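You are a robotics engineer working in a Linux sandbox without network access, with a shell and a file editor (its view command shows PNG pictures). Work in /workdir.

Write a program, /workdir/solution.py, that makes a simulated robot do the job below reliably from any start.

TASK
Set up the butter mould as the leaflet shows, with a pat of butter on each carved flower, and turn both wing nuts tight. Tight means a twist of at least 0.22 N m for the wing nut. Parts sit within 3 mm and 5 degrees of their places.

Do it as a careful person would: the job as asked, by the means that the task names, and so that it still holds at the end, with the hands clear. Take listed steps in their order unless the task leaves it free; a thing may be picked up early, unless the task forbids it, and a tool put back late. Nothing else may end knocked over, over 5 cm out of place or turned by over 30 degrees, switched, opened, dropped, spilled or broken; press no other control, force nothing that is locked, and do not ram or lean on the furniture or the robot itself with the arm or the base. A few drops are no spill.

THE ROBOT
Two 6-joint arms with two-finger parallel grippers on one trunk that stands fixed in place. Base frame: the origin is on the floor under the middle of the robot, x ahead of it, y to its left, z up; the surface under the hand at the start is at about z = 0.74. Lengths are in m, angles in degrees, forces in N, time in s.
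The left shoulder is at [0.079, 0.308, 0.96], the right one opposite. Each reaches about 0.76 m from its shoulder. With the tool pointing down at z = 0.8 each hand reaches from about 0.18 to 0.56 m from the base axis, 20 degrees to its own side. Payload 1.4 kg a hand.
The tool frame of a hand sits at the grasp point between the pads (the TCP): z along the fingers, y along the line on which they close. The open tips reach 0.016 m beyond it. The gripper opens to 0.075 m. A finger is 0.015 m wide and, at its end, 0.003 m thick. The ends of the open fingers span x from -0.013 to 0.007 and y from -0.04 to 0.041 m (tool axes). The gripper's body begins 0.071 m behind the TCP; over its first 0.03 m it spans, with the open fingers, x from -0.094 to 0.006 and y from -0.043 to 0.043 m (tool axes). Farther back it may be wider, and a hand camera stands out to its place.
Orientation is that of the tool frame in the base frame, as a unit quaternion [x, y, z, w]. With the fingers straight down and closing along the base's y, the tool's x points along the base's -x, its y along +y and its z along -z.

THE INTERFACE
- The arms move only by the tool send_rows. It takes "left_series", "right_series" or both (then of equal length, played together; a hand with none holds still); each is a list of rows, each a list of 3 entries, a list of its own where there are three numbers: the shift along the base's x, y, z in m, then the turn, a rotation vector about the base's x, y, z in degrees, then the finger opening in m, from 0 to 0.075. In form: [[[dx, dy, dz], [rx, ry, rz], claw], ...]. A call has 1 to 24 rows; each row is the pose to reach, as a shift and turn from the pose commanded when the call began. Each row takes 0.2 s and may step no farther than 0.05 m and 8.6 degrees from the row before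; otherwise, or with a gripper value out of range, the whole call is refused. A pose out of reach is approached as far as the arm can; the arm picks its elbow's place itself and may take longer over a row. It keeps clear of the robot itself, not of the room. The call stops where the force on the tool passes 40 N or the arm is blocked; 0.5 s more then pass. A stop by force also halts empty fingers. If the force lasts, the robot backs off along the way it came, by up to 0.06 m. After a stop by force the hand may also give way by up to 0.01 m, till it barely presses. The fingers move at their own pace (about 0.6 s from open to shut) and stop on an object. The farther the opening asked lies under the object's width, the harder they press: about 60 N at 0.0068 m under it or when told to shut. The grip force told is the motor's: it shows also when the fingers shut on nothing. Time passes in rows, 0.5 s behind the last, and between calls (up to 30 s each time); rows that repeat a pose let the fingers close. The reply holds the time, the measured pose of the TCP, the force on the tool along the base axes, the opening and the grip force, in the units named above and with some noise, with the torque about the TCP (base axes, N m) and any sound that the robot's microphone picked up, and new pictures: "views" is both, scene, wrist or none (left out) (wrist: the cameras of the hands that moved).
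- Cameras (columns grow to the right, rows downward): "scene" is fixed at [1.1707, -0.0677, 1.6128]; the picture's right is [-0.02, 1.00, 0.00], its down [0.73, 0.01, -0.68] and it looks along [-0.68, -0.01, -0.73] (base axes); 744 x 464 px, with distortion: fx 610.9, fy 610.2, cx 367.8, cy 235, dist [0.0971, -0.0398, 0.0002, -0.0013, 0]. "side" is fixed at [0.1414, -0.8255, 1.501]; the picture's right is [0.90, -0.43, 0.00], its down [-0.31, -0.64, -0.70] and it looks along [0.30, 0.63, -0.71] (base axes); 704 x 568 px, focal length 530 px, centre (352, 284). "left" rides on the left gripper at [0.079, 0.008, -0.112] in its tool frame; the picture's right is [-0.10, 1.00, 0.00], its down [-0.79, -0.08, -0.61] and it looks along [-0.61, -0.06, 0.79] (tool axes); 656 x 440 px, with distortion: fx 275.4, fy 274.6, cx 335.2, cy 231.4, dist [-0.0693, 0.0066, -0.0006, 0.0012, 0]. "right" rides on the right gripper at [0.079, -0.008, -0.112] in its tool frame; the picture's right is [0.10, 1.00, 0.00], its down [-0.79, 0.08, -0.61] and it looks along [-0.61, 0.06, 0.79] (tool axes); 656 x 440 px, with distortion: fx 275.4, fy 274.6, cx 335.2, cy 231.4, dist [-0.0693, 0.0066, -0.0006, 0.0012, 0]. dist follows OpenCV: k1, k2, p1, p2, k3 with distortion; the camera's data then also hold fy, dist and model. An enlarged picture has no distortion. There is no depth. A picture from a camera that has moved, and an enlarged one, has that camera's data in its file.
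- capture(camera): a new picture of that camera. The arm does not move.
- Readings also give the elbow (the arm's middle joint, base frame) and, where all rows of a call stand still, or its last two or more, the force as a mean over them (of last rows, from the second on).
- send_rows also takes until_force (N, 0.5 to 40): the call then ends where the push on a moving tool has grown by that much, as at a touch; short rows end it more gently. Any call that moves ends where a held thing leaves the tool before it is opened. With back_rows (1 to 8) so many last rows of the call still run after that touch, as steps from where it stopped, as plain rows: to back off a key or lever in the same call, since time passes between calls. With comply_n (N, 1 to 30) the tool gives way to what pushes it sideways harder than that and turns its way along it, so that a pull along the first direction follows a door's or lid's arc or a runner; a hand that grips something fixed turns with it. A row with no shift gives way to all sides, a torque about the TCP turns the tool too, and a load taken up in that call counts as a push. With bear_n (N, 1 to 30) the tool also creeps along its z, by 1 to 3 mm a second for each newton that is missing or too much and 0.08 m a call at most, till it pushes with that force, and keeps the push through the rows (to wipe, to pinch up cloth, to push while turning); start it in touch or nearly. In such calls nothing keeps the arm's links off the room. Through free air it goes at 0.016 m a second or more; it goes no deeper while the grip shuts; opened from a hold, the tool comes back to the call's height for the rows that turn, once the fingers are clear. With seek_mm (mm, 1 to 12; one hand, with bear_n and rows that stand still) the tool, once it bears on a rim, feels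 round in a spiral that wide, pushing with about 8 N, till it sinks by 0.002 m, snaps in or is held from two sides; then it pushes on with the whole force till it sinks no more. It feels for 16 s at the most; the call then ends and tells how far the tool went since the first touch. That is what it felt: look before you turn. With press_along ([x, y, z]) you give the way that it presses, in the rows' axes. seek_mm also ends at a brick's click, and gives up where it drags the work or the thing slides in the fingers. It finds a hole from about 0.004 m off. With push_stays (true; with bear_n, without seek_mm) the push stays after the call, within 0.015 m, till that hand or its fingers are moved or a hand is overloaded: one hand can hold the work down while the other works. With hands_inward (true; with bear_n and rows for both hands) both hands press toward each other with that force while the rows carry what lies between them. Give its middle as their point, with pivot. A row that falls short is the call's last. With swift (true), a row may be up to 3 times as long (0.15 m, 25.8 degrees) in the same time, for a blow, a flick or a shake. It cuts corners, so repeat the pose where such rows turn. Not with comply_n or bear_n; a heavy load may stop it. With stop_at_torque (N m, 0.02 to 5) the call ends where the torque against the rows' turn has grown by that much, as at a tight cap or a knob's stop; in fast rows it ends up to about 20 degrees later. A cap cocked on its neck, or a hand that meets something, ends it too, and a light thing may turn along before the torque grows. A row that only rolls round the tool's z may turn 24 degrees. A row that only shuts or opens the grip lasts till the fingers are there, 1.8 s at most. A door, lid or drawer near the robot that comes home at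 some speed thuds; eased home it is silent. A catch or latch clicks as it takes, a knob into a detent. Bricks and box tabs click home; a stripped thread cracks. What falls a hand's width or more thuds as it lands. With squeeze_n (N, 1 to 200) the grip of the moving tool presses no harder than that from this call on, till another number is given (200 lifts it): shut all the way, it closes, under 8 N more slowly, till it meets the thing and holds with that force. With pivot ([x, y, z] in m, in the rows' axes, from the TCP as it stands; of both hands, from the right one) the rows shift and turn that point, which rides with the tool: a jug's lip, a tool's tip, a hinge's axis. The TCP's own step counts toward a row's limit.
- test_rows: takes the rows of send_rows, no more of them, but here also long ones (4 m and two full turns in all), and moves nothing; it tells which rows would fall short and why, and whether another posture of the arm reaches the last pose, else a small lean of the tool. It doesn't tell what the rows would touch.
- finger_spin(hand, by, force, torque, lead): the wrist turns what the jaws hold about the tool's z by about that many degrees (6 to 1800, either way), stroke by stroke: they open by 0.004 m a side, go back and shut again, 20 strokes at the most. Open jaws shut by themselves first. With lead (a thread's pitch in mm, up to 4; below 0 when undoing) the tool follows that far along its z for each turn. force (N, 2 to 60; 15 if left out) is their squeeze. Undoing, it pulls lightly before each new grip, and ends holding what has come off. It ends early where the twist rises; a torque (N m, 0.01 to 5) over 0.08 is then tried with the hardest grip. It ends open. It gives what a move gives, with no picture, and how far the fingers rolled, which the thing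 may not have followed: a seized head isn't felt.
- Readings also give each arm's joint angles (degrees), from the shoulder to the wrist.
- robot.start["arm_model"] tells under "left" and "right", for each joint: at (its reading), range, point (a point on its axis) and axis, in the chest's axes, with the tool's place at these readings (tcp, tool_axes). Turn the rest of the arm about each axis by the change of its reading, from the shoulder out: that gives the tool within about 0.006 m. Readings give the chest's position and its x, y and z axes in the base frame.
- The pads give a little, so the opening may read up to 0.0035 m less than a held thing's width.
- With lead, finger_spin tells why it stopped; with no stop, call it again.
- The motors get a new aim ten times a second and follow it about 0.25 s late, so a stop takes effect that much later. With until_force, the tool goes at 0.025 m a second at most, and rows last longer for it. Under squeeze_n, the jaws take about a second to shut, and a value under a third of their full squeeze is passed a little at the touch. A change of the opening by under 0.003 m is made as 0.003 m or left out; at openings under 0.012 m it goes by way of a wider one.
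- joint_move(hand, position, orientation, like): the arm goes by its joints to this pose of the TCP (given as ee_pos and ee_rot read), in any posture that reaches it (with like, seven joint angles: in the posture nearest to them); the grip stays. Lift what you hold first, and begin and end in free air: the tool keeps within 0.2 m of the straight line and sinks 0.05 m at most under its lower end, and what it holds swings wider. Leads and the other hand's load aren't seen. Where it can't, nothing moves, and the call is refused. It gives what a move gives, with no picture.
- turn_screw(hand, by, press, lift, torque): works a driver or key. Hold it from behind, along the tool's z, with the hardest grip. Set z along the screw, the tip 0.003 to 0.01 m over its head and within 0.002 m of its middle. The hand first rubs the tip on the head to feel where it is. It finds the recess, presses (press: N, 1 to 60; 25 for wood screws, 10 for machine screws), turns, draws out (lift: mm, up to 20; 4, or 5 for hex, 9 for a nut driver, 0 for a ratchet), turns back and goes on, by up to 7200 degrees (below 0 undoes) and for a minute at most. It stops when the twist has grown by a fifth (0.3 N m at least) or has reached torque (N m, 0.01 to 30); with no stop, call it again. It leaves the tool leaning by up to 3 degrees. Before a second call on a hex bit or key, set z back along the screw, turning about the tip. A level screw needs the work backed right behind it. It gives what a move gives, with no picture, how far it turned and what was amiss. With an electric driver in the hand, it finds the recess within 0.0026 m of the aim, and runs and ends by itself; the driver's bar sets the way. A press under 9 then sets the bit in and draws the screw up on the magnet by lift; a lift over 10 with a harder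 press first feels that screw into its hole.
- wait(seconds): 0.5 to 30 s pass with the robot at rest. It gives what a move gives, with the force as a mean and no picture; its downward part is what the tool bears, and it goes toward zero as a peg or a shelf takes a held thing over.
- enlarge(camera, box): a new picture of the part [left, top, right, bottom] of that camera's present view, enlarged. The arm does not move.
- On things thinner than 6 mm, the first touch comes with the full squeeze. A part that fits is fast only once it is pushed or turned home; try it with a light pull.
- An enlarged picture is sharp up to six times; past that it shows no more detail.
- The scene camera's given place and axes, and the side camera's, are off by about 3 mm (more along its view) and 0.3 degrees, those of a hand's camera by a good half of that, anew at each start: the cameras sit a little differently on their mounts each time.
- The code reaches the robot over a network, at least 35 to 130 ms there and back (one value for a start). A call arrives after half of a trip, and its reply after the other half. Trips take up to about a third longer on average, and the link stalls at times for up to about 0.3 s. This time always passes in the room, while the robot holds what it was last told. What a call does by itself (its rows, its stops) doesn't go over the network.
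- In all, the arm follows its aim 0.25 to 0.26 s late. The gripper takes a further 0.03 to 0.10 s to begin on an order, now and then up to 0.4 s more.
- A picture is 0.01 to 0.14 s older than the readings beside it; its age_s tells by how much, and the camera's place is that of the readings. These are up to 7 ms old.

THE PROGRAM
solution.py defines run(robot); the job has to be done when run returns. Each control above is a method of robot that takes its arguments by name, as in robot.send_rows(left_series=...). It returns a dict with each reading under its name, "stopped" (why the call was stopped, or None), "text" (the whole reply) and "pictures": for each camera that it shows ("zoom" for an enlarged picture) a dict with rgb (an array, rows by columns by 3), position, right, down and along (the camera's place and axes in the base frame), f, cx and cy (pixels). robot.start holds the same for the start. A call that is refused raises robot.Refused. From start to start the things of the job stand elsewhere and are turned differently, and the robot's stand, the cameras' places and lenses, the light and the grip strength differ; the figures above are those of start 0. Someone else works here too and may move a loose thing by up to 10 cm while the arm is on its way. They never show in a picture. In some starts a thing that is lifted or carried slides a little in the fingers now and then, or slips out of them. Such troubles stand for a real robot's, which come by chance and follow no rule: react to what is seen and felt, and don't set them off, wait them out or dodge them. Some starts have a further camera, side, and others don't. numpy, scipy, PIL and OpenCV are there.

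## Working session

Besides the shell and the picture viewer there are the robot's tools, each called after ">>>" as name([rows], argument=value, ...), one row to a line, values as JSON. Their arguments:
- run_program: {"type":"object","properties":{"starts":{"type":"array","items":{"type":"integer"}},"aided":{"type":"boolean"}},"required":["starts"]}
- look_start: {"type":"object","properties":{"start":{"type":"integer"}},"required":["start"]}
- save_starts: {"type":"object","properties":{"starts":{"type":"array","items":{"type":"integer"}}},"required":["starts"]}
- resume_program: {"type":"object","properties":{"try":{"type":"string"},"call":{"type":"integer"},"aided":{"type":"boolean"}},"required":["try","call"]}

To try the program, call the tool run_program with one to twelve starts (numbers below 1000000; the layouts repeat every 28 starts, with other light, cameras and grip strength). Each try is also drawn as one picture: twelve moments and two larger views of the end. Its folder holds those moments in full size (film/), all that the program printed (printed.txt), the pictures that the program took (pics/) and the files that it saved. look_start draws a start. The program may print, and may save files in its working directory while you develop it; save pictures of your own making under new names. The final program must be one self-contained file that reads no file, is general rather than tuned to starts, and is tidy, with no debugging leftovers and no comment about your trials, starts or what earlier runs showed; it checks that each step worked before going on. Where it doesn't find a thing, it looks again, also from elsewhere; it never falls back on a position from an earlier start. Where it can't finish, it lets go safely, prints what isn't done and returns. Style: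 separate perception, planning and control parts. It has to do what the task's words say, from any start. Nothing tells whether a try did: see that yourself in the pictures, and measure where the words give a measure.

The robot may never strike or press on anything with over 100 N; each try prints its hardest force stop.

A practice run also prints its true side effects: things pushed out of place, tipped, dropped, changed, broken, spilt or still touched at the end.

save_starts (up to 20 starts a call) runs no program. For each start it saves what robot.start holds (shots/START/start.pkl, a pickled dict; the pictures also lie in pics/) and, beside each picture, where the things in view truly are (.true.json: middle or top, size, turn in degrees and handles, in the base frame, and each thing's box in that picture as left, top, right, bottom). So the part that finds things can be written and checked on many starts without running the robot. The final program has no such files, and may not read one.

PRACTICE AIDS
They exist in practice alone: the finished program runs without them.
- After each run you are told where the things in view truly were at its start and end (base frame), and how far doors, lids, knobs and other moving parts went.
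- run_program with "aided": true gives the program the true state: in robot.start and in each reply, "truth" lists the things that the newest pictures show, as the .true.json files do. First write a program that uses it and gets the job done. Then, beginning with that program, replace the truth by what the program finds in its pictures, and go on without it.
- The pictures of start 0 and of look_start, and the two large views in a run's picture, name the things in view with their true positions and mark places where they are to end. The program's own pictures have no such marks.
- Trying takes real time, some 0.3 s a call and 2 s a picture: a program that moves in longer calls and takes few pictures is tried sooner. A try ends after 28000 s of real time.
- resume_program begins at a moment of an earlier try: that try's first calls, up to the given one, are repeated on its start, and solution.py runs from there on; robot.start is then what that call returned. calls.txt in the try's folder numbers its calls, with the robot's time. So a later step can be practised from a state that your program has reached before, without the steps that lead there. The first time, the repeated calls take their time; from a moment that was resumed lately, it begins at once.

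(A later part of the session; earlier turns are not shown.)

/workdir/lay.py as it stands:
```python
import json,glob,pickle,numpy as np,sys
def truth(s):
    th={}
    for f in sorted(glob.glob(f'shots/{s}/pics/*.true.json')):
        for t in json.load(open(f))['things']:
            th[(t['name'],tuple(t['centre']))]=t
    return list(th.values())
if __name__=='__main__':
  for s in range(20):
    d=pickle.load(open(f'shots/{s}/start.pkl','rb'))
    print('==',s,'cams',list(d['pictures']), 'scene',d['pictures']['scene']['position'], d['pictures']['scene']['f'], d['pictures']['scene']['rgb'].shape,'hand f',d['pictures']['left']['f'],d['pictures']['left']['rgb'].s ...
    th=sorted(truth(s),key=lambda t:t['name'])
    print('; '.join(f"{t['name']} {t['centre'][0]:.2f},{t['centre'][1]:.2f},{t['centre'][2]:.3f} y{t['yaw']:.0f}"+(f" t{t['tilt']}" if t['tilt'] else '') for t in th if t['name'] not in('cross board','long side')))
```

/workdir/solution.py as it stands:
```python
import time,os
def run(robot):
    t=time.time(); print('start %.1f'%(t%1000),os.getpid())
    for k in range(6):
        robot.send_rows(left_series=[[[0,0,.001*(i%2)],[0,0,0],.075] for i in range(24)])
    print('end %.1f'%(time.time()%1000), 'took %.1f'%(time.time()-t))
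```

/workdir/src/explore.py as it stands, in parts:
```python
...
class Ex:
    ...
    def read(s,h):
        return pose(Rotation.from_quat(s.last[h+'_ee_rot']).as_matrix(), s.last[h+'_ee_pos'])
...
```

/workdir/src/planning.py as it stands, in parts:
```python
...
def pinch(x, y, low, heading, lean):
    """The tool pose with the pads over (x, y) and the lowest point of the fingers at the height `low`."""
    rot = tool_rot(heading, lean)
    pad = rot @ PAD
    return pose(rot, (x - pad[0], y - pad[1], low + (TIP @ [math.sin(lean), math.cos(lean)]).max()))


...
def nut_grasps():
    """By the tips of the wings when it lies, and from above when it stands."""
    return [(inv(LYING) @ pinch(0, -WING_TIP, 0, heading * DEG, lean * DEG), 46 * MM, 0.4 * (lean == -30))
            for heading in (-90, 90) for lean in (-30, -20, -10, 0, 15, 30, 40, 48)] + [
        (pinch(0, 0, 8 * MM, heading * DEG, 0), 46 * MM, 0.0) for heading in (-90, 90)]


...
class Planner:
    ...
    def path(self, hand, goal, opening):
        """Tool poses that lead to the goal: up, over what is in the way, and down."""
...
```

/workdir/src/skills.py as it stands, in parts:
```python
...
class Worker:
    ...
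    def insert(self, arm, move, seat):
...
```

>>> run_program(starts=[0,1,2,3,4,5], aided=true)

```text
start 0: the program ran to its end; ended at 33 s after 6 calls; force stops 0; side effects: none; picture: runs/034_start0/film.png
truly, at the start (base frame, m): mould base middle [0.47, -0.093, 0.8], turned -92.0 degrees; long side middle [0.372, 0.305, 0.776], turned 24.0 degrees; long side middle [0.393, 0.259, 0.776], turned 24.0 degrees; cross board middle [0.413, 0.213, 0.773], turned 24.0 degrees; cross board middle [0.434, 0.168, 0.773], turned 24.0 degrees; cross board middle [0.454, 0.122, 0.773], turned 24.0 degrees; carved plate middle [0.692, 0.129, 0.746], turned -144.0 degrees; butter pat middle [0.379, -0.377, 0.762], turned 6.0 degrees; pressing block middle [0.338, 0.031, 0.756], turned 16.0 degrees; carved plate middle [0.592, -0.404, 0.746], turned 141.0 degrees; butter pat middle [0.388, -0.462, 0.762], turned 6.0 degrees; pressing block middle [0.347, -0.088, 0.756], turned -159.0 degrees; press bar middle [0.286, -0.421, 0.747], turned -93.0 degrees; wing nut middle [0.582, 0.013, 0.749], turned -137.0 degrees; wing nut middle [0.629, -0.217, 0.749], turned 76.0 degrees; butter slate middle [0.383, -0.419, 0.744], turned -84.0 degrees
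truly, at the end (base frame, m): mould base middle [0.47, -0.093, 0.8], turned -92.0 degrees; long side middle [0.372, 0.305, 0.776], turned 24.0 degrees; long side middle [0.393, 0.259, 0.776], turned 24.0 degrees; cross board middle [0.413, 0.213, 0.773], turned 24.0 degrees; cross board middle [0.434, 0.168, 0.773], turned 24.0 degrees; cross board middle [0.454, 0.122, 0.773], turned 24.0 degrees; carved plate middle [0.692, 0.129, 0.746], turned -144.0 degrees; butter pat middle [0.379, -0.377, 0.762], turned 6.0 degrees; pressing block middle [0.338, 0.031, 0.756], turned 16.0 degrees; carved plate middle [0.592, -0.404, 0.746], turned 141.0 degrees; butter pat middle [0.388, -0.462, 0.762], turned 6.0 degrees; pressing block middle [0.347, -0.088, 0.756], turned -159.0 degrees; press bar middle [0.286, -0.421, 0.747], turned -93.0 degrees; wing nut middle [0.582, 0.013, 0.749], turned -137.0 degrees; wing nut middle [0.629, -0.217, 0.749], turned 76.0 degrees; butter slate middle [0.383, -0.419, 0.744], turned -84.0 degrees
start 8.8 4273
end 35.5 took 26.7

start 1: the program ran to its end; ended at 33 s after 6 calls; force stops 0; side effects: none; picture: runs/034_start1/film.png
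truly, at the start (base frame, m): mould base middle [0.537, 0.208, 0.8], turned -97.0 degrees; long side middle [0.375, 0.525, 0.776], turned -6.0 degrees; long side middle [0.37, 0.475, 0.776], turned -6.0 degrees; cross board middle [0.364, 0.426, 0.773], turned -6.0 degrees; cross board middle [0.359, 0.376, 0.773], turned -6.0 degrees; cross board middle [0.353, 0.326, 0.773], turned -6.0 degrees; carved plate middle [0.692, 0.458, 0.746], turned -97.0 degrees; butter pat middle [0.449, -0.141, 0.762], turned -19.0 degrees; pressing block middle [0.591, 0.421, 0.756], turned 87.0 degrees; carved plate middle [0.559, -0.165, 0.746], turned -73.0 degrees; butter pat middle [0.421, -0.222, 0.762], turned -19.0 degrees; pressing block middle [0.531, -0.346, 0.756], turned 23.0 degrees; press bar middle [0.298, -0.175, 0.747], turned -84.0 degrees; wing nut middle [0.309, 0.233, 0.749], turned -83.0 degrees; wing nut middle [0.497, -0.036, 0.749], turned 0.0 degrees; board stand middle [0.364, 0.426, 0.75], turned -96.0 degrees
truly, at the end (base frame, m): mould base middle [0.537, 0.208, 0.8], turned -97.0 degrees; long side middle [0.375, 0.525, 0.776], turned -6.0 degrees; long side middle [0.37, 0.475, 0.776], turned -6.0 degrees; cross board middle [0.364, 0.426, 0.773], turned -6.0 degrees; cross board middle [0.359, 0.376, 0.773], turned -6.0 degrees; cross board middle [0.353, 0.326, 0.773], turned -6.0 degrees; carved plate middle [0.692, 0.458, 0.746], turned -97.0 degrees; butter pat middle [0.449, -0.141, 0.762], turned -19.0 degrees; pressing block middle [0.591, 0.421, 0.756], turned 87.0 degrees; carved plate middle [0.559, -0.165, 0.746], turned -73.0 degrees; butter pat middle [0.421, -0.222, 0.762], turned -19.0 degrees; pressing block middle [0.531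, -0.346, 0.756], turned 23.0 degrees; press bar middle [0.298, -0.175, 0.747], turned -84.0 degrees; wing nut middle [0.309, 0.233, 0.749], turned -83.0 degrees; wing nut middle [0.497, -0.036, 0.749], turned 0.0 degrees; board stand middle [0.364, 0.426, 0.75], turned -96.0 degrees
start 56.5 4341
end 84.0 took 27.5

start 2: the program ran to its end; ended at 32 s after 6 calls; force stops 0; side effects: none; picture: runs/034_start2/film.png
truly, at the start (base frame, m): mould base middle [0.384, 0.16, 0.8], turned 9.0 degrees; long side middle [0.34, 0.54, 0.776], turned 1.0 degrees; long side middle [0.341, 0.49, 0.776], turned 1.0 degrees; cross board middle [0.341, 0.44, 0.773], turned 1.0 degrees; cross board middle [0.342, 0.39, 0.773], turned 1.0 degrees; cross board middle [0.343, 0.34, 0.773], turned 1.0 degrees; carved plate middle [0.649, 0.5, 0.746], turned 153.0 degrees; butter pat middle [0.46, -0.018, 0.762], turned 3.0 degrees; pressing block middle [0.488, 0.392, 0.756], turned -153.0 degrees; carved plate middle [0.538, -0.294, 0.746], turned -170.0 degrees; butter pat middle [0.464, -0.104, 0.762], turned 3.0 degrees; pressing block middle [0.398, -0.228, 0.756], turned 81.0 degrees; press bar middle [0.291, -0.144, 0.747], turned -77.0 degrees; wing nut middle [0.242, 0.315, 0.749], turned 54.0 degrees; wing nut middle [0.471, 0.295, 0.749], turned -84.0 degrees; board stand middle [0.341, 0.44, 0.75], turned -89.0 degrees
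truly, at the end (base frame, m): mould base middle [0.384, 0.16, 0.8], turned 9.0 degrees; long side middle [0.34, 0.54, 0.776], turned 1.0 degrees; long side middle [0.341, 0.49, 0.776], turned 1.0 degrees; cross board middle [0.341, 0.44, 0.773], turned 1.0 degrees; cross board middle [0.342, 0.39, 0.773], turned 1.0 degrees; cross board middle [0.343, 0.34, 0.773], turned 1.0 degrees; carved plate middle [0.649, 0.5, 0.746], turned 153.0 degrees; butter pat middle [0.46, -0.018, 0.762], turned 3.0 degrees; pressing block middle [0.488, 0.392, 0.756], turned -153.0 degrees; carved plate middle [0.538, -0.294, 0.746], turned -170.0 degrees; butter pat middle [0.464, -0.104, 0.762], turned 3.0 degrees; pressing block middle [0.398, -0.228, 0.756], turned 81.0 degrees; press bar middle [0.291, -0.144, 0.747], turned -77.0 degrees; wing nut middle [0.242, 0.315, 0.749], turned 54.0 degrees; wing nut middle [0.471, 0.295, 0.749], turned -84.0 degrees; board stand middle [0.341, 0.44, 0.75], turned -89.0 degrees
start 6.1 4265
end 35.3 took 29.2

start 3: the program ran to its end; ended at 32 s after 6 calls; force stops 0; side effects: none; picture: runs/034_start3/film.png
truly, at the start (base frame, m): mould base middle [0.481, -0.015, 0.8], turned -87.0 degrees; long side middle [0.375, 0.405, 0.776], turned -9.0 degrees; long side middle [0.367, 0.355, 0.776], turned -9.0 degrees; cross board middle [0.36, 0.306, 0.773], turned -9.0 degrees; cross board middle [0.352, 0.256, 0.773], turned -9.0 degrees; cross board middle [0.345, 0.207, 0.773], turned -9.0 degrees; carved plate middle [0.542, 0.42, 0.746], turned -51.0 degrees; butter pat middle [0.366, -0.286, 0.762], turned -1.0 degrees; pressing block middle [0.528, 0.28, 0.756], turned -10.0 degrees; carved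 plate middle [0.518, -0.24, 0.746], turned 33.0 degrees; butter pat middle [0.365, -0.372, 0.762], turned -1.0 degrees; pressing block middle [0.595, -0.492, 0.756], turned -109.0 degrees; press bar middle [0.259, -0.282, 0.747], turned -98.0 degrees; wing nut middle [0.358, 0.015, 0.749], turned 55.0 degrees; wing nut middle [0.284, 0.021, 0.749], turned -166.0 degrees; board stand middle [0.36, 0.306, 0.75], turned -99.0 degrees
truly, at the end (base frame, m): mould base middle [0.481, -0.015, 0.8], turned -87.0 degrees; long side middle [0.375, 0.405, 0.776], turned -9.0 degrees; long side middle [0.367, 0.355, 0.776], turned -9.0 degrees; cross board middle [0.36, 0.306, 0.773], turned -9.0 degrees; cross board middle [0.352, 0.256, 0.773], turned -9.0 degrees; cross board middle [0.345, 0.207, 0.773], turned -9.0 degrees; carved plate middle [0.542, 0.42, 0.746], turned -51.0 degrees; butter pat middle [0.366, -0.286, 0.762], turned -1.0 degrees; pressing block middle [0.528, 0.28, 0.756], turned -10.0 degrees; carved plate middle [0.518, -0.24, 0.746], turned 33.0 degrees; butter pat middle [0.365, -0.372, 0.762], turned -1.0 degrees; pressing block middle [0.595, -0.492, 0.756], turned -109.0 degrees; press bar middle [0.259, -0.282, 0.747], turned -98.0 degrees; wing nut middle [0.358, 0.015, 0.749], turned 55.0 degrees; wing nut middle [0.284, 0.021, 0.749], turned -166.0 degrees; board stand middle [0.36, 0.306, 0.75], turned -99.0 degrees
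start 11.8 4289
end 38.0 took 26.2

start 4: the program ran to its end; ended at 33 s after 6 calls; force stops 0; side effects: none; picture: runs/034_start4/film.png
truly, at the start (base frame, m): mould base middle [0.371, 0.197, 0.8], turned -176.0 degrees; long side middle [0.285, 0.645, 0.776], turned 0.0 degrees; long side middle [0.285, 0.595, 0.776], turned 0.0 degrees; cross board middle [0.285, 0.545, 0.773], turned 0.0 degrees; cross board middle [0.285, 0.495, 0.773], turned 0.0 degrees; cross board middle [0.285, 0.445, 0.773], turned 0.0 degrees; carved plate middle [0.446, 0.403, 0.746], turned -159.0 degrees; butter pat middle [0.302, -0.029, 0.762], turned 1.0 degrees; pressing block middle [0.427, 0.504, 0.756], turned -49.0 degrees; carved plate middle [0.628, -0.12, 0.746], turned 30.0 degrees; butter pat middle [0.304, -0.115, 0.762], turned 1.0 degrees; pressing block middle [0.48, 0.039, 0.756], turned 157.0 degrees; press bar middle [0.363, -0.244, 0.747], turned -23.0 degrees; wing nut middle [0.214, 0.365, 0.749], turned 174.0 degrees; wing nut middle [0.183, 0.486, 0.749], turned 72.0 degrees; butter slate middle [0.303, -0.072, 0.744], turned -89.0 degrees
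truly, at the end (base frame, m): mould base middle [0.371, 0.197, 0.8], turned -176.0 degrees; long side middle [0.285, 0.645, 0.776], turned 0.0 degrees; long side middle [0.285, 0.595, 0.776], turned 0.0 degrees; cross board middle [0.285, 0.545, 0.773], turned 0.0 degrees; cross board middle [0.285, 0.495, 0.773], turned 0.0 degrees; cross board middle [0.285, 0.445, 0.773], turned 0.0 degrees; carved plate middle [0.446, 0.403, 0.746], turned -159.0 degrees; butter pat middle [0.302, -0.029, 0.762], turned 1.0 degrees; pressing block middle [0.427, 0.504, 0.756], turned -49.0 degrees; carved plate middle [0.628, -0.12, 0.746], turned 30.0 degrees; butter pat middle [0.304, -0.115, 0.762], turned 1.0 degrees; pressing block middle [0.48, 0.039, 0.756], turned 157.0 degrees; press bar middle [0.363, -0.244, 0.747], turned -23.0 degrees; wing nut middle [0.214, 0.365, 0.749], turned 174.0 degrees; wing nut middle [0.183, 0.486, 0.749], turned 72.0 degrees; butter slate middle [0.303, -0.072, 0.744], turned -89.0 degrees
start 53.0 4333
end 79.7 took 26.7

start 5: the program ran to its end; ended at 32 s after 6 calls; force stops 0; side effects: none; picture: runs/034_start5/film.png
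truly, at the start (base frame, m): mould base middle [0.484, 0.091, 0.8], turned 94.0 degrees; long side middle [0.318, 0.461, 0.776], turned 2.0 degrees; long side middle [0.319, 0.411, 0.776], turned 2.0 degrees; cross board middle [0.321, 0.361, 0.773], turned 2.0 degrees; cross board middle [0.322, 0.311, 0.773], turned 2.0 degrees; cross board middle [0.323, 0.261, 0.773], turned 2.0 degrees; carved plate middle [0.561, 0.337, 0.746], turned -38.0 degrees; butter pat middle [0.367, -0.197, 0.762], turned -15.0 degrees; pressing block middle [0.439, 0.351, 0.756], turned -147.0 degrees; carved plate middle [0.383, -0.386, 0.746], turned -179.0 degrees; butter pat middle [0.344, -0.28, 0.762], turned -15.0 degrees; pressing block middle [0.529, -0.284, 0.756], turned -74.0 degrees; press bar middle [0.237, -0.256, 0.747], turned -83.0 degrees; wing nut middle [0.466, -0.122, 0.749], turned -59.0 degrees; wing nut middle [0.229, 0.045, 0.749], turned -133.0 degrees; butter slate middle [0.355, -0.239, 0.744], turned -105.0 degrees
truly, at the end (base frame, m): mould base middle [0.484, 0.091, 0.8], turned 94.0 degrees; long side middle [0.318, 0.461, 0.776], turned 2.0 degrees; long side middle [0.319, 0.411, 0.776], turned 2.0 degrees; cross board middle [0.321, 0.361, 0.773], turned 2.0 degrees; cross board middle [0.322, 0.311, 0.773], turned 2.0 degrees; cross board middle [0.323, 0.261, 0.773], turned 2.0 degrees; carved plate middle [0.561, 0.337, 0.746], turned -38.0 degrees; butter pat middle [0.367, -0.197, 0.762], turned -15.0 degrees; pressing block middle [0.439, 0.351, 0.756], turned -147.0 degrees; carved plate middle [0.383, -0.386, 0.746], turned -179.0 degrees; butter pat middle [0.344, -0.28, 0.762], turned -15.0 degrees; pressing block middle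 [0.529, -0.284, 0.756], turned -74.0 degrees; press bar middle [0.237, -0.256, 0.747], turned -83.0 degrees; wing nut middle [0.466, -0.122, 0.749], turned -59.0 degrees; wing nut middle [0.229, 0.045, 0.749], turned -133.0 degrees; butter slate middle [0.355, -0.239, 0.744], turned -105.0 degrees
start 11.3 4281
end 41.9 took 30.5
```

```bash
cd /workdir; python - <<'E'
import re
p='src/planning.py'; s=open(p).read()
s=s.replace('''    """By the tips of the wings when it lies, and from above when it stands."""''','''    """By the tips of the wings when it lies, and by the boss when it stands."""''')
s=s.replace('''        (pinch(0, 0, 8 * MM, heading * DEG, 0), 46 * MM, 0.0) for heading in (-90, 90)]''','''        (pinch(0, 0, 2.5 * MM, heading * DEG, 0), 18 * MM, 0.0) for heading in (0, 180)]''')
open(p,'w').write(s)
E
(python t_plan.py 0 1 2 3 4 5 6 7 8 9 > /tmp/a.txt 2>&1 &  python t_plan.py 10 11 12 13 14 15 16 17 18 19 > /tmp/b.txt 2>&1; wait); cat /tmp/a.txt /tmp/b.txt
python - <<'E'
import sys; sys.path.insert(0,'/workdir')
from lay import truth
for s in range(20):
    print(s,[(t['name'][:9],t['centre'][:2],t['yaw']) for t in truth(s) if t['name'] in('leaflet','mould base')],[t['name'] for t in truth(s) if t['name'] not in ('leaflet','mould base','long side','cross board','carved plate','butter pat','pressing block','press bar','wing nut','board stand','butter slate')])
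E
```

```text
lift 0.07299997 0 site [320. -30.] -90 ['pre', 'pre'] | caR20:0.9 caL47:5.2 loL9:0.0 loL9:0.0 crL9:0.0 crL9:0.0 crL20:0.1 buR9:0.0 buR9:0.0 prR9:0.0 prL20:0.1 prR9:0.0 NONE wing nut [np.float64(0.607), np.float64(0.564)] NONE wing nut [np.float64(0.607), np.float64(0.564)] 3s
lift 0.03264387 1 site [380.  90.] -80 ['win', 'win'] | NO aside wing nut NO aside wing nut caR29:1.1 caL47:2.8 loL9:0.0 loL9:0.0 crL9:0.0 crL9:0.0 crL9:0.0 buR29:0.3 buR20:0.1 prL20:0.3 prR20:0.1 prL20:0.1 NONE wing nut [np.float64(0.269), np.float64(0.517)] NONE wing nut [np.float64(0.269), np.float64(0.517)] 3s
lift 0.029 2 site [305.  15.] 90 ['pre'] | caR9:0.0 caL40:4.0 loL9:0.0 loL9:0.0 crL9:0.0 crL9:0.0 crL9:0.0 buR9:0.0 buR9:0.0 prL9:0.0 prR9:0.0 prR9:0.0 NONE wing nut [np.float64(0.174), np.float64(0.422)] NONE wing nut [np.float64(0.174), np.float64(0.422)] 2s
lift 0.03264387 3 site [365. -15.] -80 ['win', 'win'] | NO aside wing nut NO aside wing nut caL9:0.1 caR9:0.0 loL9:0.0 loL9:0.0 crL9:0.0 crL9:0.0 crL20:0.2 buR9:0.0 buR9:0.0 prL9:0.0 prR29:0.3 prL40:0.8 NONE wing nut [np.float64(0.401), np.float64(0.368)] NONE wing nut [np.float64(0.401), np.float64(0.368)] 2s
lift 0.051000014 4 site [440.  15.] -90 ['pre'] | caL9:0.0 caR29:0.8 loL9:0.0 loL20:0.2 crL9:0.0 crL9:0.0 crL20:0.6 buL9:0.0 buR9:0.0 prL9:0.0 prL20:0.1 prR20:0.2 NONE wing nut [np.float64(0.162), np.float64(0.22)] NONE wing nut [np.float64(0.162), np.float64(0.22)] 3s
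lift 0.0 5 site [350.  45.] 90 [] | caR9:0.0 caL20:0.1 loL9:0.0 loL9:0.0 crL9:0.0 crL9:0.0 crL9:0.0 buR9:0.0 buR20:0.1 prL9:0.0 prR20:0.1 prL29:0.4 NONE wing nut [np.float64(0.455), np.float64(0.317)] NONE wing nut [np.float64(0.455), np.float64(0.317)] 2s
lift 0.047000006 6 site [350.  75.] -90 ['pre', 'win', 'win'] | NO aside wing nut NO aside wing nut caR20:0.9 ~caR20:0.1 loL9:0.0 loL9:0.0 crL9:0.0 crL9:0.0 crL9:0.0 buR20:0.1 buR9:0.0 prL9:0.0 prR9:0.0 prR20:0.1 NONE wing nut [np.float64(0.339), np.float64(0.325)] NONE wing nut [np.float64(0.339), np.float64(0.325)] 2s
lift 0.047000006 7 site [350. -60.] -90 ['pre', 'pre', 'win', 'win'] | NO aside wing nut NO aside wing nut caR20:0.7 ~caR20:0.1 loL9:0.0 loL20:0.1 crL9:0.0 crL9:0.0 crR29:0.3 buR9:0.0 buR9:0.0 prL9:0.0 prR29:0.5 prR9:0.0 NONE wing nut [np.float64(0.393), np.float64(0.363)] NONE wing nut [np.float64(0.393), np.float64(0.363)] 3s
lift 0.047000006 8 site [365.  15.] 90 ['pre', 'win'] | NO aside wing nut caR29:0.5 caL0:1.1 loL9:0.0 loL9:0.0 crL9:0.0 crL9:0.0 crL9:0.0 buR9:0.0 buR9:0.0 prR9:0.0 prR9:0.0 prR9:0.3 NONE wing nut [np.float64(0.417), np.float64(0.556)] NONE wing nut [np.float64(0.417), np.float64(0.556)] 2s
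lift 0.0 9 site [395.   0.] -90 [] | caL9:0.0 caR9:0.0 loL9:0.0 loL20:0.1 crL9:0.0 crL9:0.0 crL20:0.1 buR20:0.1 buR9:0.0 prR20:0.1 prL40:0.7 prR9:0.0 NONE wing nut [np.float64(0.602), np.float64(0.276)] NONE wing nut [np.float64(0.602), np.float64(0.276)] 2s
lift 0.03264387 10 site [365.  30.] -100 ['win', 'win'] | NO aside wing nut NO aside wing nut caL9:0.0 caR47:3.4 loL9:0.0 loL9:0.0 crL9:0.0 crL9:0.0 crL9:0.0 buR20:0.1 buR9:0.0 prL9:0.0 prR9:0.0 prR9:0.4 NONE wing nut [np.float64(0.316), np.float64(0.405)] NONE wing nut [np.float64(0.316), np.float64(0.405)] 2s
lift 0.03264387 11 site [410.  15.] -80 ['win', 'win'] | NO aside wing nut NO aside wing nut caR20:0.7 NONE carved plate [np.float64(0.709)] loL9:0.0 loL20:0.1 crL9:0.0 crL9:0.0 crL20:0.3 buR20:0.1 buR9:0.0 prL20:0.1 prR40:0.7 prR20:0.1 NONE wing nut [np.float64(0.396), np.float64(0.478)] NONE wing nut [np.float64(0.396), np.float64(0.478)] 3s
lift 0.0 12 site [425.  15.] 70 [] | caL20:0.7 ~caR20:0.7 loL20:0.3 loL9:0.0 crL9:0.0 crL20:0.1 crL9:0.0 buR9:0.0 buR20:0.7 prR9:0.0 prL40:0.7 prL40:1.2 NONE wing nut [np.float64(0.354), np.float64(0.291)] NONE wing nut [np.float64(0.354), np.float64(0.291)] 2s
lift 0.047000006 13 site [440.  15.] -90 ['pre', 'win'] | NO aside wing nut caR40:1.5 NONE carved plate [np.float64(0.616)] loL9:0.0 loL20:0.2 crL9:0.0 crL9:0.0 crL29:0.3 buR29:0.3 buR9:0.0 prR29:0.3 prR40:0.8 prR20:0.2 NONE wing nut [np.float64(0.33), np.float64(0.435)] NONE wing nut [np.float64(0.33), np.float64(0.435)] 3s
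lift 0.03264387 14 site [350. -45.] -90 ['win'] | NO aside wing nut caL20:0.2 caR9:0.0 loL9:0.0 loL20:0.1 crL9:0.0 crL9:0.0 crL29:0.3 buR9:0.0 buR9:0.0 prL9:0.0 prR40:0.9 prR0:0.0 NONE wing nut [np.float64(0.572), np.float64(0.374)] NONE wing nut [np.float64(0.572), np.float64(0.374)] 2s
lift None 15 site [380.  15.] 100 ['pre', 'win', 'win'] | NO aside wing nut NO aside wing nut caR20:0.1 NONE carved plate [np.float64(0.669)] loL9:0.0 loL9:0.0 crL9:0.0 crL20:0.2 crL9:0.0 buR9:0.0 buR9:0.0 prR9:0.0 prL20:0.2 prR9:0.0 NONE wing nut [np.float64(0.51), np.float64(0.399)] NONE wing nut [np.float64(0.51), np.float64(0.399)] 3s
lift 0.03264387 16 site [380. -60.] -90 ['win', 'win'] | NO aside wing nut NO aside wing nut caL9:0.0 caR29:0.3 loL9:0.0 loL20:0.2 crL9:0.1 crL9:0.0 crL29:0.7 buR9:0.0 buR9:0.0 prL29:0.3 NONE pressing block [np.float64(0.707)] prR0:0.2 NONE wing nut [np.float64(0.396), np.float64(0.381)] NONE wing nut [np.float64(0.396), np.float64(0.381)] 2s
lift 0.03264387 17 site [410.  15.] 90 ['win'] | NO aside wing nut caL29:2.3 caR47:5.5 loL20:0.1 loL9:0.0 crL9:0.0 crL20:0.1 crL9:0.0 buR9:0.0 buR20:0.1 prL20:0.1 prR20:0.1 prR20:0.1 NONE wing nut [np.float64(0.527), np.float64(0.408)] NONE wing nut [np.float64(0.527), np.float64(0.408)] 2s
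lift 0.047000006 18 site [425.  45.] -80 ['pre', 'win'] | NO aside wing nut caR20:1.0 NONE carved plate [np.float64(0.71)] loL9:0.0 loL9:0.1 crL9:0.0 crL9:0.0 crL20:0.1 buR29:0.4 buR20:0.1 prR29:0.4 prR40:0.8 prR29:0.3 NONE wing nut [np.float64(0.429), np.float64(0.621)] NONE wing nut [np.float64(0.429), np.float64(0.621)] 2s
lift 0.0 19 site [380.  30.] 110 [] | caR29:0.6 caL40:2.1 loL9:0.0 loL9:0.0 crL9:0.0 crL20:0.1 crL9:0.0 buR9:0.0 buR9:0.2 prR9:0.0 prL20:0.1 prR20:0.1 NONE wing nut [np.float64(0.187), np.float64(0.229)] NONE wing nut [np.float64(0.187), np.float64(0.229)] 1s
0 [('mould bas', [0.47, -0.093], -92.0)] []
1 [('mould bas', [0.537, 0.208], -97.0)] []
2 [('mould bas', [0.384, 0.16], 9.0)] []
3 [('mould bas', [0.481, -0.015], -87.0)] []
4 [('mould bas', [0.371, 0.197], -176.0)] []
5 [('mould bas', [0.484, 0.091], 94.0)] []
6 [('mould bas', [0.516, 0.102], -87.0)] []
7 [('mould bas', [0.527, -0.044], -81.0)] []
8 [('mould bas', [0.542, 0.108], 80.0)] ['little fir']
9 [('mould bas', [0.462, -0.016], -81.0)] []
10 [('mould bas', [0.482, 0.051], -86.0)] []
11 [('mould bas', [0.597, -0.018], -87.0)] []
12 [('mould bas', [0.483, 0.112], 96.0)] []
13 [('mould bas', [0.638, 0.001], -86.0)] ['little fir']
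14 [('mould bas', [0.469, -0.084], -83.0)] []
15 [('mould bas', [0.464, 0.136], 177.0)] ['little fir']
16 [('mould bas', [0.508, -0.057], -90.0)] []
17 [('mould bas', [0.488, -0.025], 95.0)] []
18 [('mould bas', [0.512, 0.038], -89.0)] []
19 [('mould bas', [0.408, 0.063], 150.0)] []
```

```bash
cd /workdir; cat runs/029_start3/solution.py | tail -20; cat runs/030_start3/solution.py | tail -22; cut -c1-220 runs/030_start3/printed.txt | tail -22;  cat runs/031_start3/solution.py | tail -26; cut -c1-200 runs/031_start3/printed.txt | tail -30
```

```text
import sys; sys.path.insert(0,'/workdir/src')
from harness import *
import harness
def run(robot):
    job=load('/workdir/runs/027_start3/ck/256.pkl',robot); W=job.worker; w=job.world
    harness.CHEAT=False
    seat=job.steps[6][0]
    for k in range(4):
        t0=time.time()
        moves=[job.route(t,[seat],W.base.pose) for t in w.of_kind(seat.kind) if not t.base]
        move=min((m for m in moves if m),key=lambda m:m.cost); W.note('move',move); print('pick lean',lean_of(stance(move.thing)@move.tool),time.time()-t0)
        arm=W.call_on(move.hand); W.pick(arm,move); thing=move.thing
        print('grip vs plan',f1(pose_gap(inv(move.tool),thing.grip)[1],DEG),W.brief(thing))
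        if move.goal is None: W.put_down(arm,move); W.show_truth(thing); save(job); continue
        local=seat.poses()[move.goal]
        W.travel(arm,W.base.pose@raised(local,.02)@inv(thing.grip)); W.inspect(arm,thing); job.move=move
        W.hover(arm,thing,local,.006,1*MM); W.glance(apply(thing.pose,thing.shape.corners),thing); W.hover(arm,thing,local,.003,.7*MM); W.show_truth(thing); print(np.round(arm.hand.joints/DEG)); save(job); break
import sys; sys.path.insert(0,'/workdir/src')
from harness import *
import harness
def run(robot):
    job=load('/workdir/runs/029_start3/ck/273.pkl',robot); W=job.worker; w=job.world
    harness.CHEAT=False
    move=job.move; thing=move.thing; arm=W.arms[move.hand]; seat=job.steps[6][0]; local=seat.poses()[move.goal]
    def rep(tag):
        w.jolt(thing) if thing.holder else None
        arm.look(); m=inv(W.base.pose@local)@thing.pose
        t=min((t for t in W.link.truth if t['name']=='wing nut'),key=lambda t:norm(t['centre']-thing.centre))
        print(tag,f1(m[:3,3],MM),f1(log_rot(m[:3,:3]),DEG),'%.2f'%thing.seen[0],t['foot_top_z'],t['yaw'],t['tilt'],arm.hand.force,arm.hand.torque.tolist(),'%.1f'%(arm.hand.width/MM))
    for d in (-2,-6,-12):
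        arm.go(arm.straight(W.base.pose@raised(local,d*MM)@inv(thing.grip),.002),free=False,look=True); rep(d)
    W.glance(apply(thing.pose,thing.shape.corners),thing); save(job)
    arm.go(arm.straight(W.base.pose@raised(local,-3*MM)@inv(thing.grip),.002),free=False,look=True); rep(-3)
    arm.grip(.06,3,look=True); w.put(thing,thing.pose,spread(1,4),arm.hand); rep('open')
    arm.grip(.06,8,look=True); rep('later')
    W.glance(apply(thing.pose,thing.shape.corners),thing); save(job)
-2 [-0.6 0.0 -1.4] [0.1 -0.4 0.1] 0.87 [0.858, 0.881] -21.0 0 [-0.2  1.1 -0.3] [-0.01, -0.03, -0.02] 45.1
-6 [-0.6 -0.1 -1.7] [0.1 -0.4 0.1] 0.87 [0.858, 0.881] -21.0 0 [-1.3  1.   2.5] [-0.06, 0.01, -0.03] 45.1
-12 [-0.4 -0.2 -1.9] [0.1 -0.5 0.0] 0.87 [0.858, 0.881] -21.0 0 [-0.4  0.4  4.5] [-0.01, 0.06, 0.0] 45.1
CHECKPOINT 277 50s real
-3 [-0.4 -0.3 -2.2] [-0.1 -0.5 0.1] 0.92 [0.858, 0.881] -21.0 0 [-1.5  2.  -1.6] [-0.01, -0.03, 0.01] 45.1
open [-0.1 -0.4 -1.9] [-0.4 -2.7 1.1] 0.92 [0.858, 0.881] -21.0 0 [-1.2  1.   0.6] [0.02, 0.04, 0.0] 60.2
later [-0.2 -0.6 -2.2] [-0.6 -2.6 0.9] 0.89 [0.858, 0.881] -21.0 0 [-1.6 -0.1 -0.2] [0.0, 0.0, -0.01] 60.2
CHECKPOINT 281 60s real
import sys; sys.path.insert(0,'/workdir/src')
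from harness import *
import harness
def run(robot):
    job=load('/workdir/runs/030_start3/ck/281.pkl',robot); W=job.worker; w=job.world
    harness.CHEAT=False
    move=job.move; thing=move.thing; arm=W.arms[move.hand]; hand=arm.hand; seat=job.steps[6][0]
    def rep(tag):
        arm.look(); m=inv(W.base.pose@seat.pose)@thing.pose
        t=min((t for t in W.link.truth if t['name']=='wing nut'),key=lambda t:norm(t['centre']-thing.centre)); b=W.link.truth[0]
        print(tag,f1(m[:3,3],MM),'%.0f'%(yaw_of(thing.pose)/DEG),'%.2f'%thing.seen[0],t['foot_top_z'],t['yaw'],t['tilt'],hand.force,hand.torque.tolist(),'w%.1f'%(hand.width/MM),'roll %.0f'%(hand.joints[5]/DEG),b['centre'][:2],b['yaw'],'%.0fs'%W.link.clock)
    def tool(yaw,z): return pose(rot_z(yaw),apply(W.base.pose,[*seat.pose[:2,3],z]))@move.tool
    def sweep(a,b,z,step=7.5): return [tool(y,z) for y in np.linspace(a,b,int(abs(b-a)/DEG/step)+2)[1:]]
    yaw=yaw_of(thing.pose); z=.118
    for k in range(16):
        arm.grip(0,squeeze_n=15)
        turn=min(102*DEG-hand.joints[5],math.pi)
        st=arm.go(sweep(yaw,yaw-turn,z-.002),free=False,stop_at_torque=.12,look=True)
        w.put(thing,pose(rot_z(yaw_of(hand.tool@inv(move.tool))),thing.pose[:3,3]),spread((.3,.3,1),(.3,.3,3)),W.base); rep('turn %d %s'%(k,st))
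        if st: save(job); break
        yaw-=turn; z=(inv(W.base.pose)@thing.pose)[2,3]
        arm.grip(.062,1)
        arm.go(sweep(yaw,yaw+math.pi,z),look=True); yaw+=math.pi
        w.put(thing,thing.pose@pose(rot_z(math.pi)),spread((.3,.3,1),(.3,.3,3)),W.base); rep('   back'); W.note('grasp',arm,tool(yaw,z))
turn 0 None [0.1 -1.0 -3.1] -48 0.87 [0.858, 0.881] -48.0 0 [-0.3 -0.3  1.2] [-0.09, -0.04, 0.0] w44.8 roll 101 [0.374, -0.015] -81.0 612s
   back [-0.3 -0.6 -1.8] 132 0.92 [0.858, 0.881] -48.0 0 [ 1.5 -0.8  0.5] [0.02, 0.05, 0.02] w61.8 roll -65 [0.374, -0.015] -81.0 620s
[286 620s] grasp miss [1.4 -0.0 0.5] [0.6 -1.3 -0.0]
turn 1 None [-0.2 -0.4 -2.5] -34 0.86 [0.858, 0.881] 146.0 0 [ 0.9 -1.2  1.5] [-0.03, 0.03, 0.04] w44.8 roll 87 [0.374, -0.015] -81.0 629s
   back [-0.5 -0.4 -3.3] 147 0.93 [0.858, 0.881] 146.0 0 [ 0.9 -0.7 -0.1] [-0.01, -0.01, 0.02] w61.8 roll -77 [0.374, -0.015] -81.0 637s
[291 637s] grasp miss [0.2 1.1 0.6] [0.4 -0.8 -0.6]
turn 2 None [-0.2 -0.3 -3.4] -32 0.87 [0.857, 0.88] -31.0 0 [ 0.2 -1.6  1.2] [-0.06, 0.04, 0.06] w45.1 roll 87 [0.374, -0.015] -81.0 648s
   back [-0.5 -0.3 -4.1] 149 0.93 [0.857, 0.88] -31.0 0 [ 1.3 -0.8  0.5] [0.01, -0.01, -0.01] w62.1 roll -78 [0.374, -0.015] -81.0 656s
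[297 656s] grasp miss [-0.5 0.4 0.1] [0.6 -0.6 -0.3]
turn 3 None [-0.3 -0.1 -3.8] -31 0.89 [0.856, 0.879] 151.0 0 [ 0.1 -2.2  1.2] [-0.02, -0.04, 0.07] w44.8 roll 87 [0.374, -0.015] -81.0 667s
   back [-0.6 -0.3 -5.0] 151 0.96 [0.856, 0.879] 151.0 0 [0.8 0.2 0.3] [-0.02, 0.0, -0.02] w61.8 roll -78 [0.374, -0.015] -81.0 674s
[303 674s] grasp miss [0.2 1.6 0.3] [0.5 -0.6 -0.3]
turn 4 None [-0.3 -0.3 -4.5] -28 0.88 [0.856, 0.879] -27.0 0 [ 0.2 -0.8  2. ] [0.03, 0.06, -0.02] w44.8 roll 87 [0.374, -0.015] -81.0 686s
   back [-0.6 -0.3 -5.2] 153 0.94 [0.856, 0.879] -27.0 0 [ 2.6 -1.6  1. ] [0.06, 0.04, 0.06] w61.8 roll -78 [0.374, -0.015] -81.0 694s
[309 694s] grasp miss [-0.6 1.6 -0.2] [0.3 -0.7 -0.0]
turn 5 None [-0.3 -0.2 -5.0] -27 0.89 [0.855, 0.878] 155.0 0 [ 0.3 -1.4  2.5] [0.03, 0.07, 0.03] w44.8 roll 87 [0.374, -0.015] -81.0 705s
   back [-0.5 -0.3 -6.1] 155 0.95 [0.855, 0.878] 155.0 0 [ 0.8 -0.2 -0.6] [0.01, -0.03, -0.02] w61.8 roll -78 [0.374, -0.015] -81.0 713s
[315 713s] grasp miss [0.5 2.0 -0.8] [0.4 -0.2 -0.3]
turn 6 None [-0.2 -0.3 -5.6] -24 0.87 [0.855, 0.878] -22.0 0 [-0.8  0.7  0.5] [0.0, -0.01, 0.05] w44.5 roll 87 [0.374, -0.014] -81.0 723s
   back [-0.5 -0.3 -6.4] 158 0.95 [0.855, 0.878] -22.0 0 [ 1.2 -1.5 -0.1] [-0.01, -0.03, -0.01] w61.4 roll -78 [0.374, -0.014] -81.0 731s
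[321 731s] grasp miss [-0.4 1.1 -0.2] [0.4 -0.2 -0.2]
  [324] STOP stopped in row 2 (left hand): the held thing left the tool; the commanded pose is now the measured one
  [324] > stopped in row 2 (left hand): the held thing left the tool; the commanded pose is now the measured one
turn 7 stopped in row 2 (left hand): the held thing left the tool; the commanded pose is now the measured one [-0.5 -0.3 -6.4] -35 0.47 [0.854, 0.877] -154.0 0 [-1.8  0.7  0.1] [0.03, -0.01, -0.03] w2
CHECKPOINT 324 213s real
```

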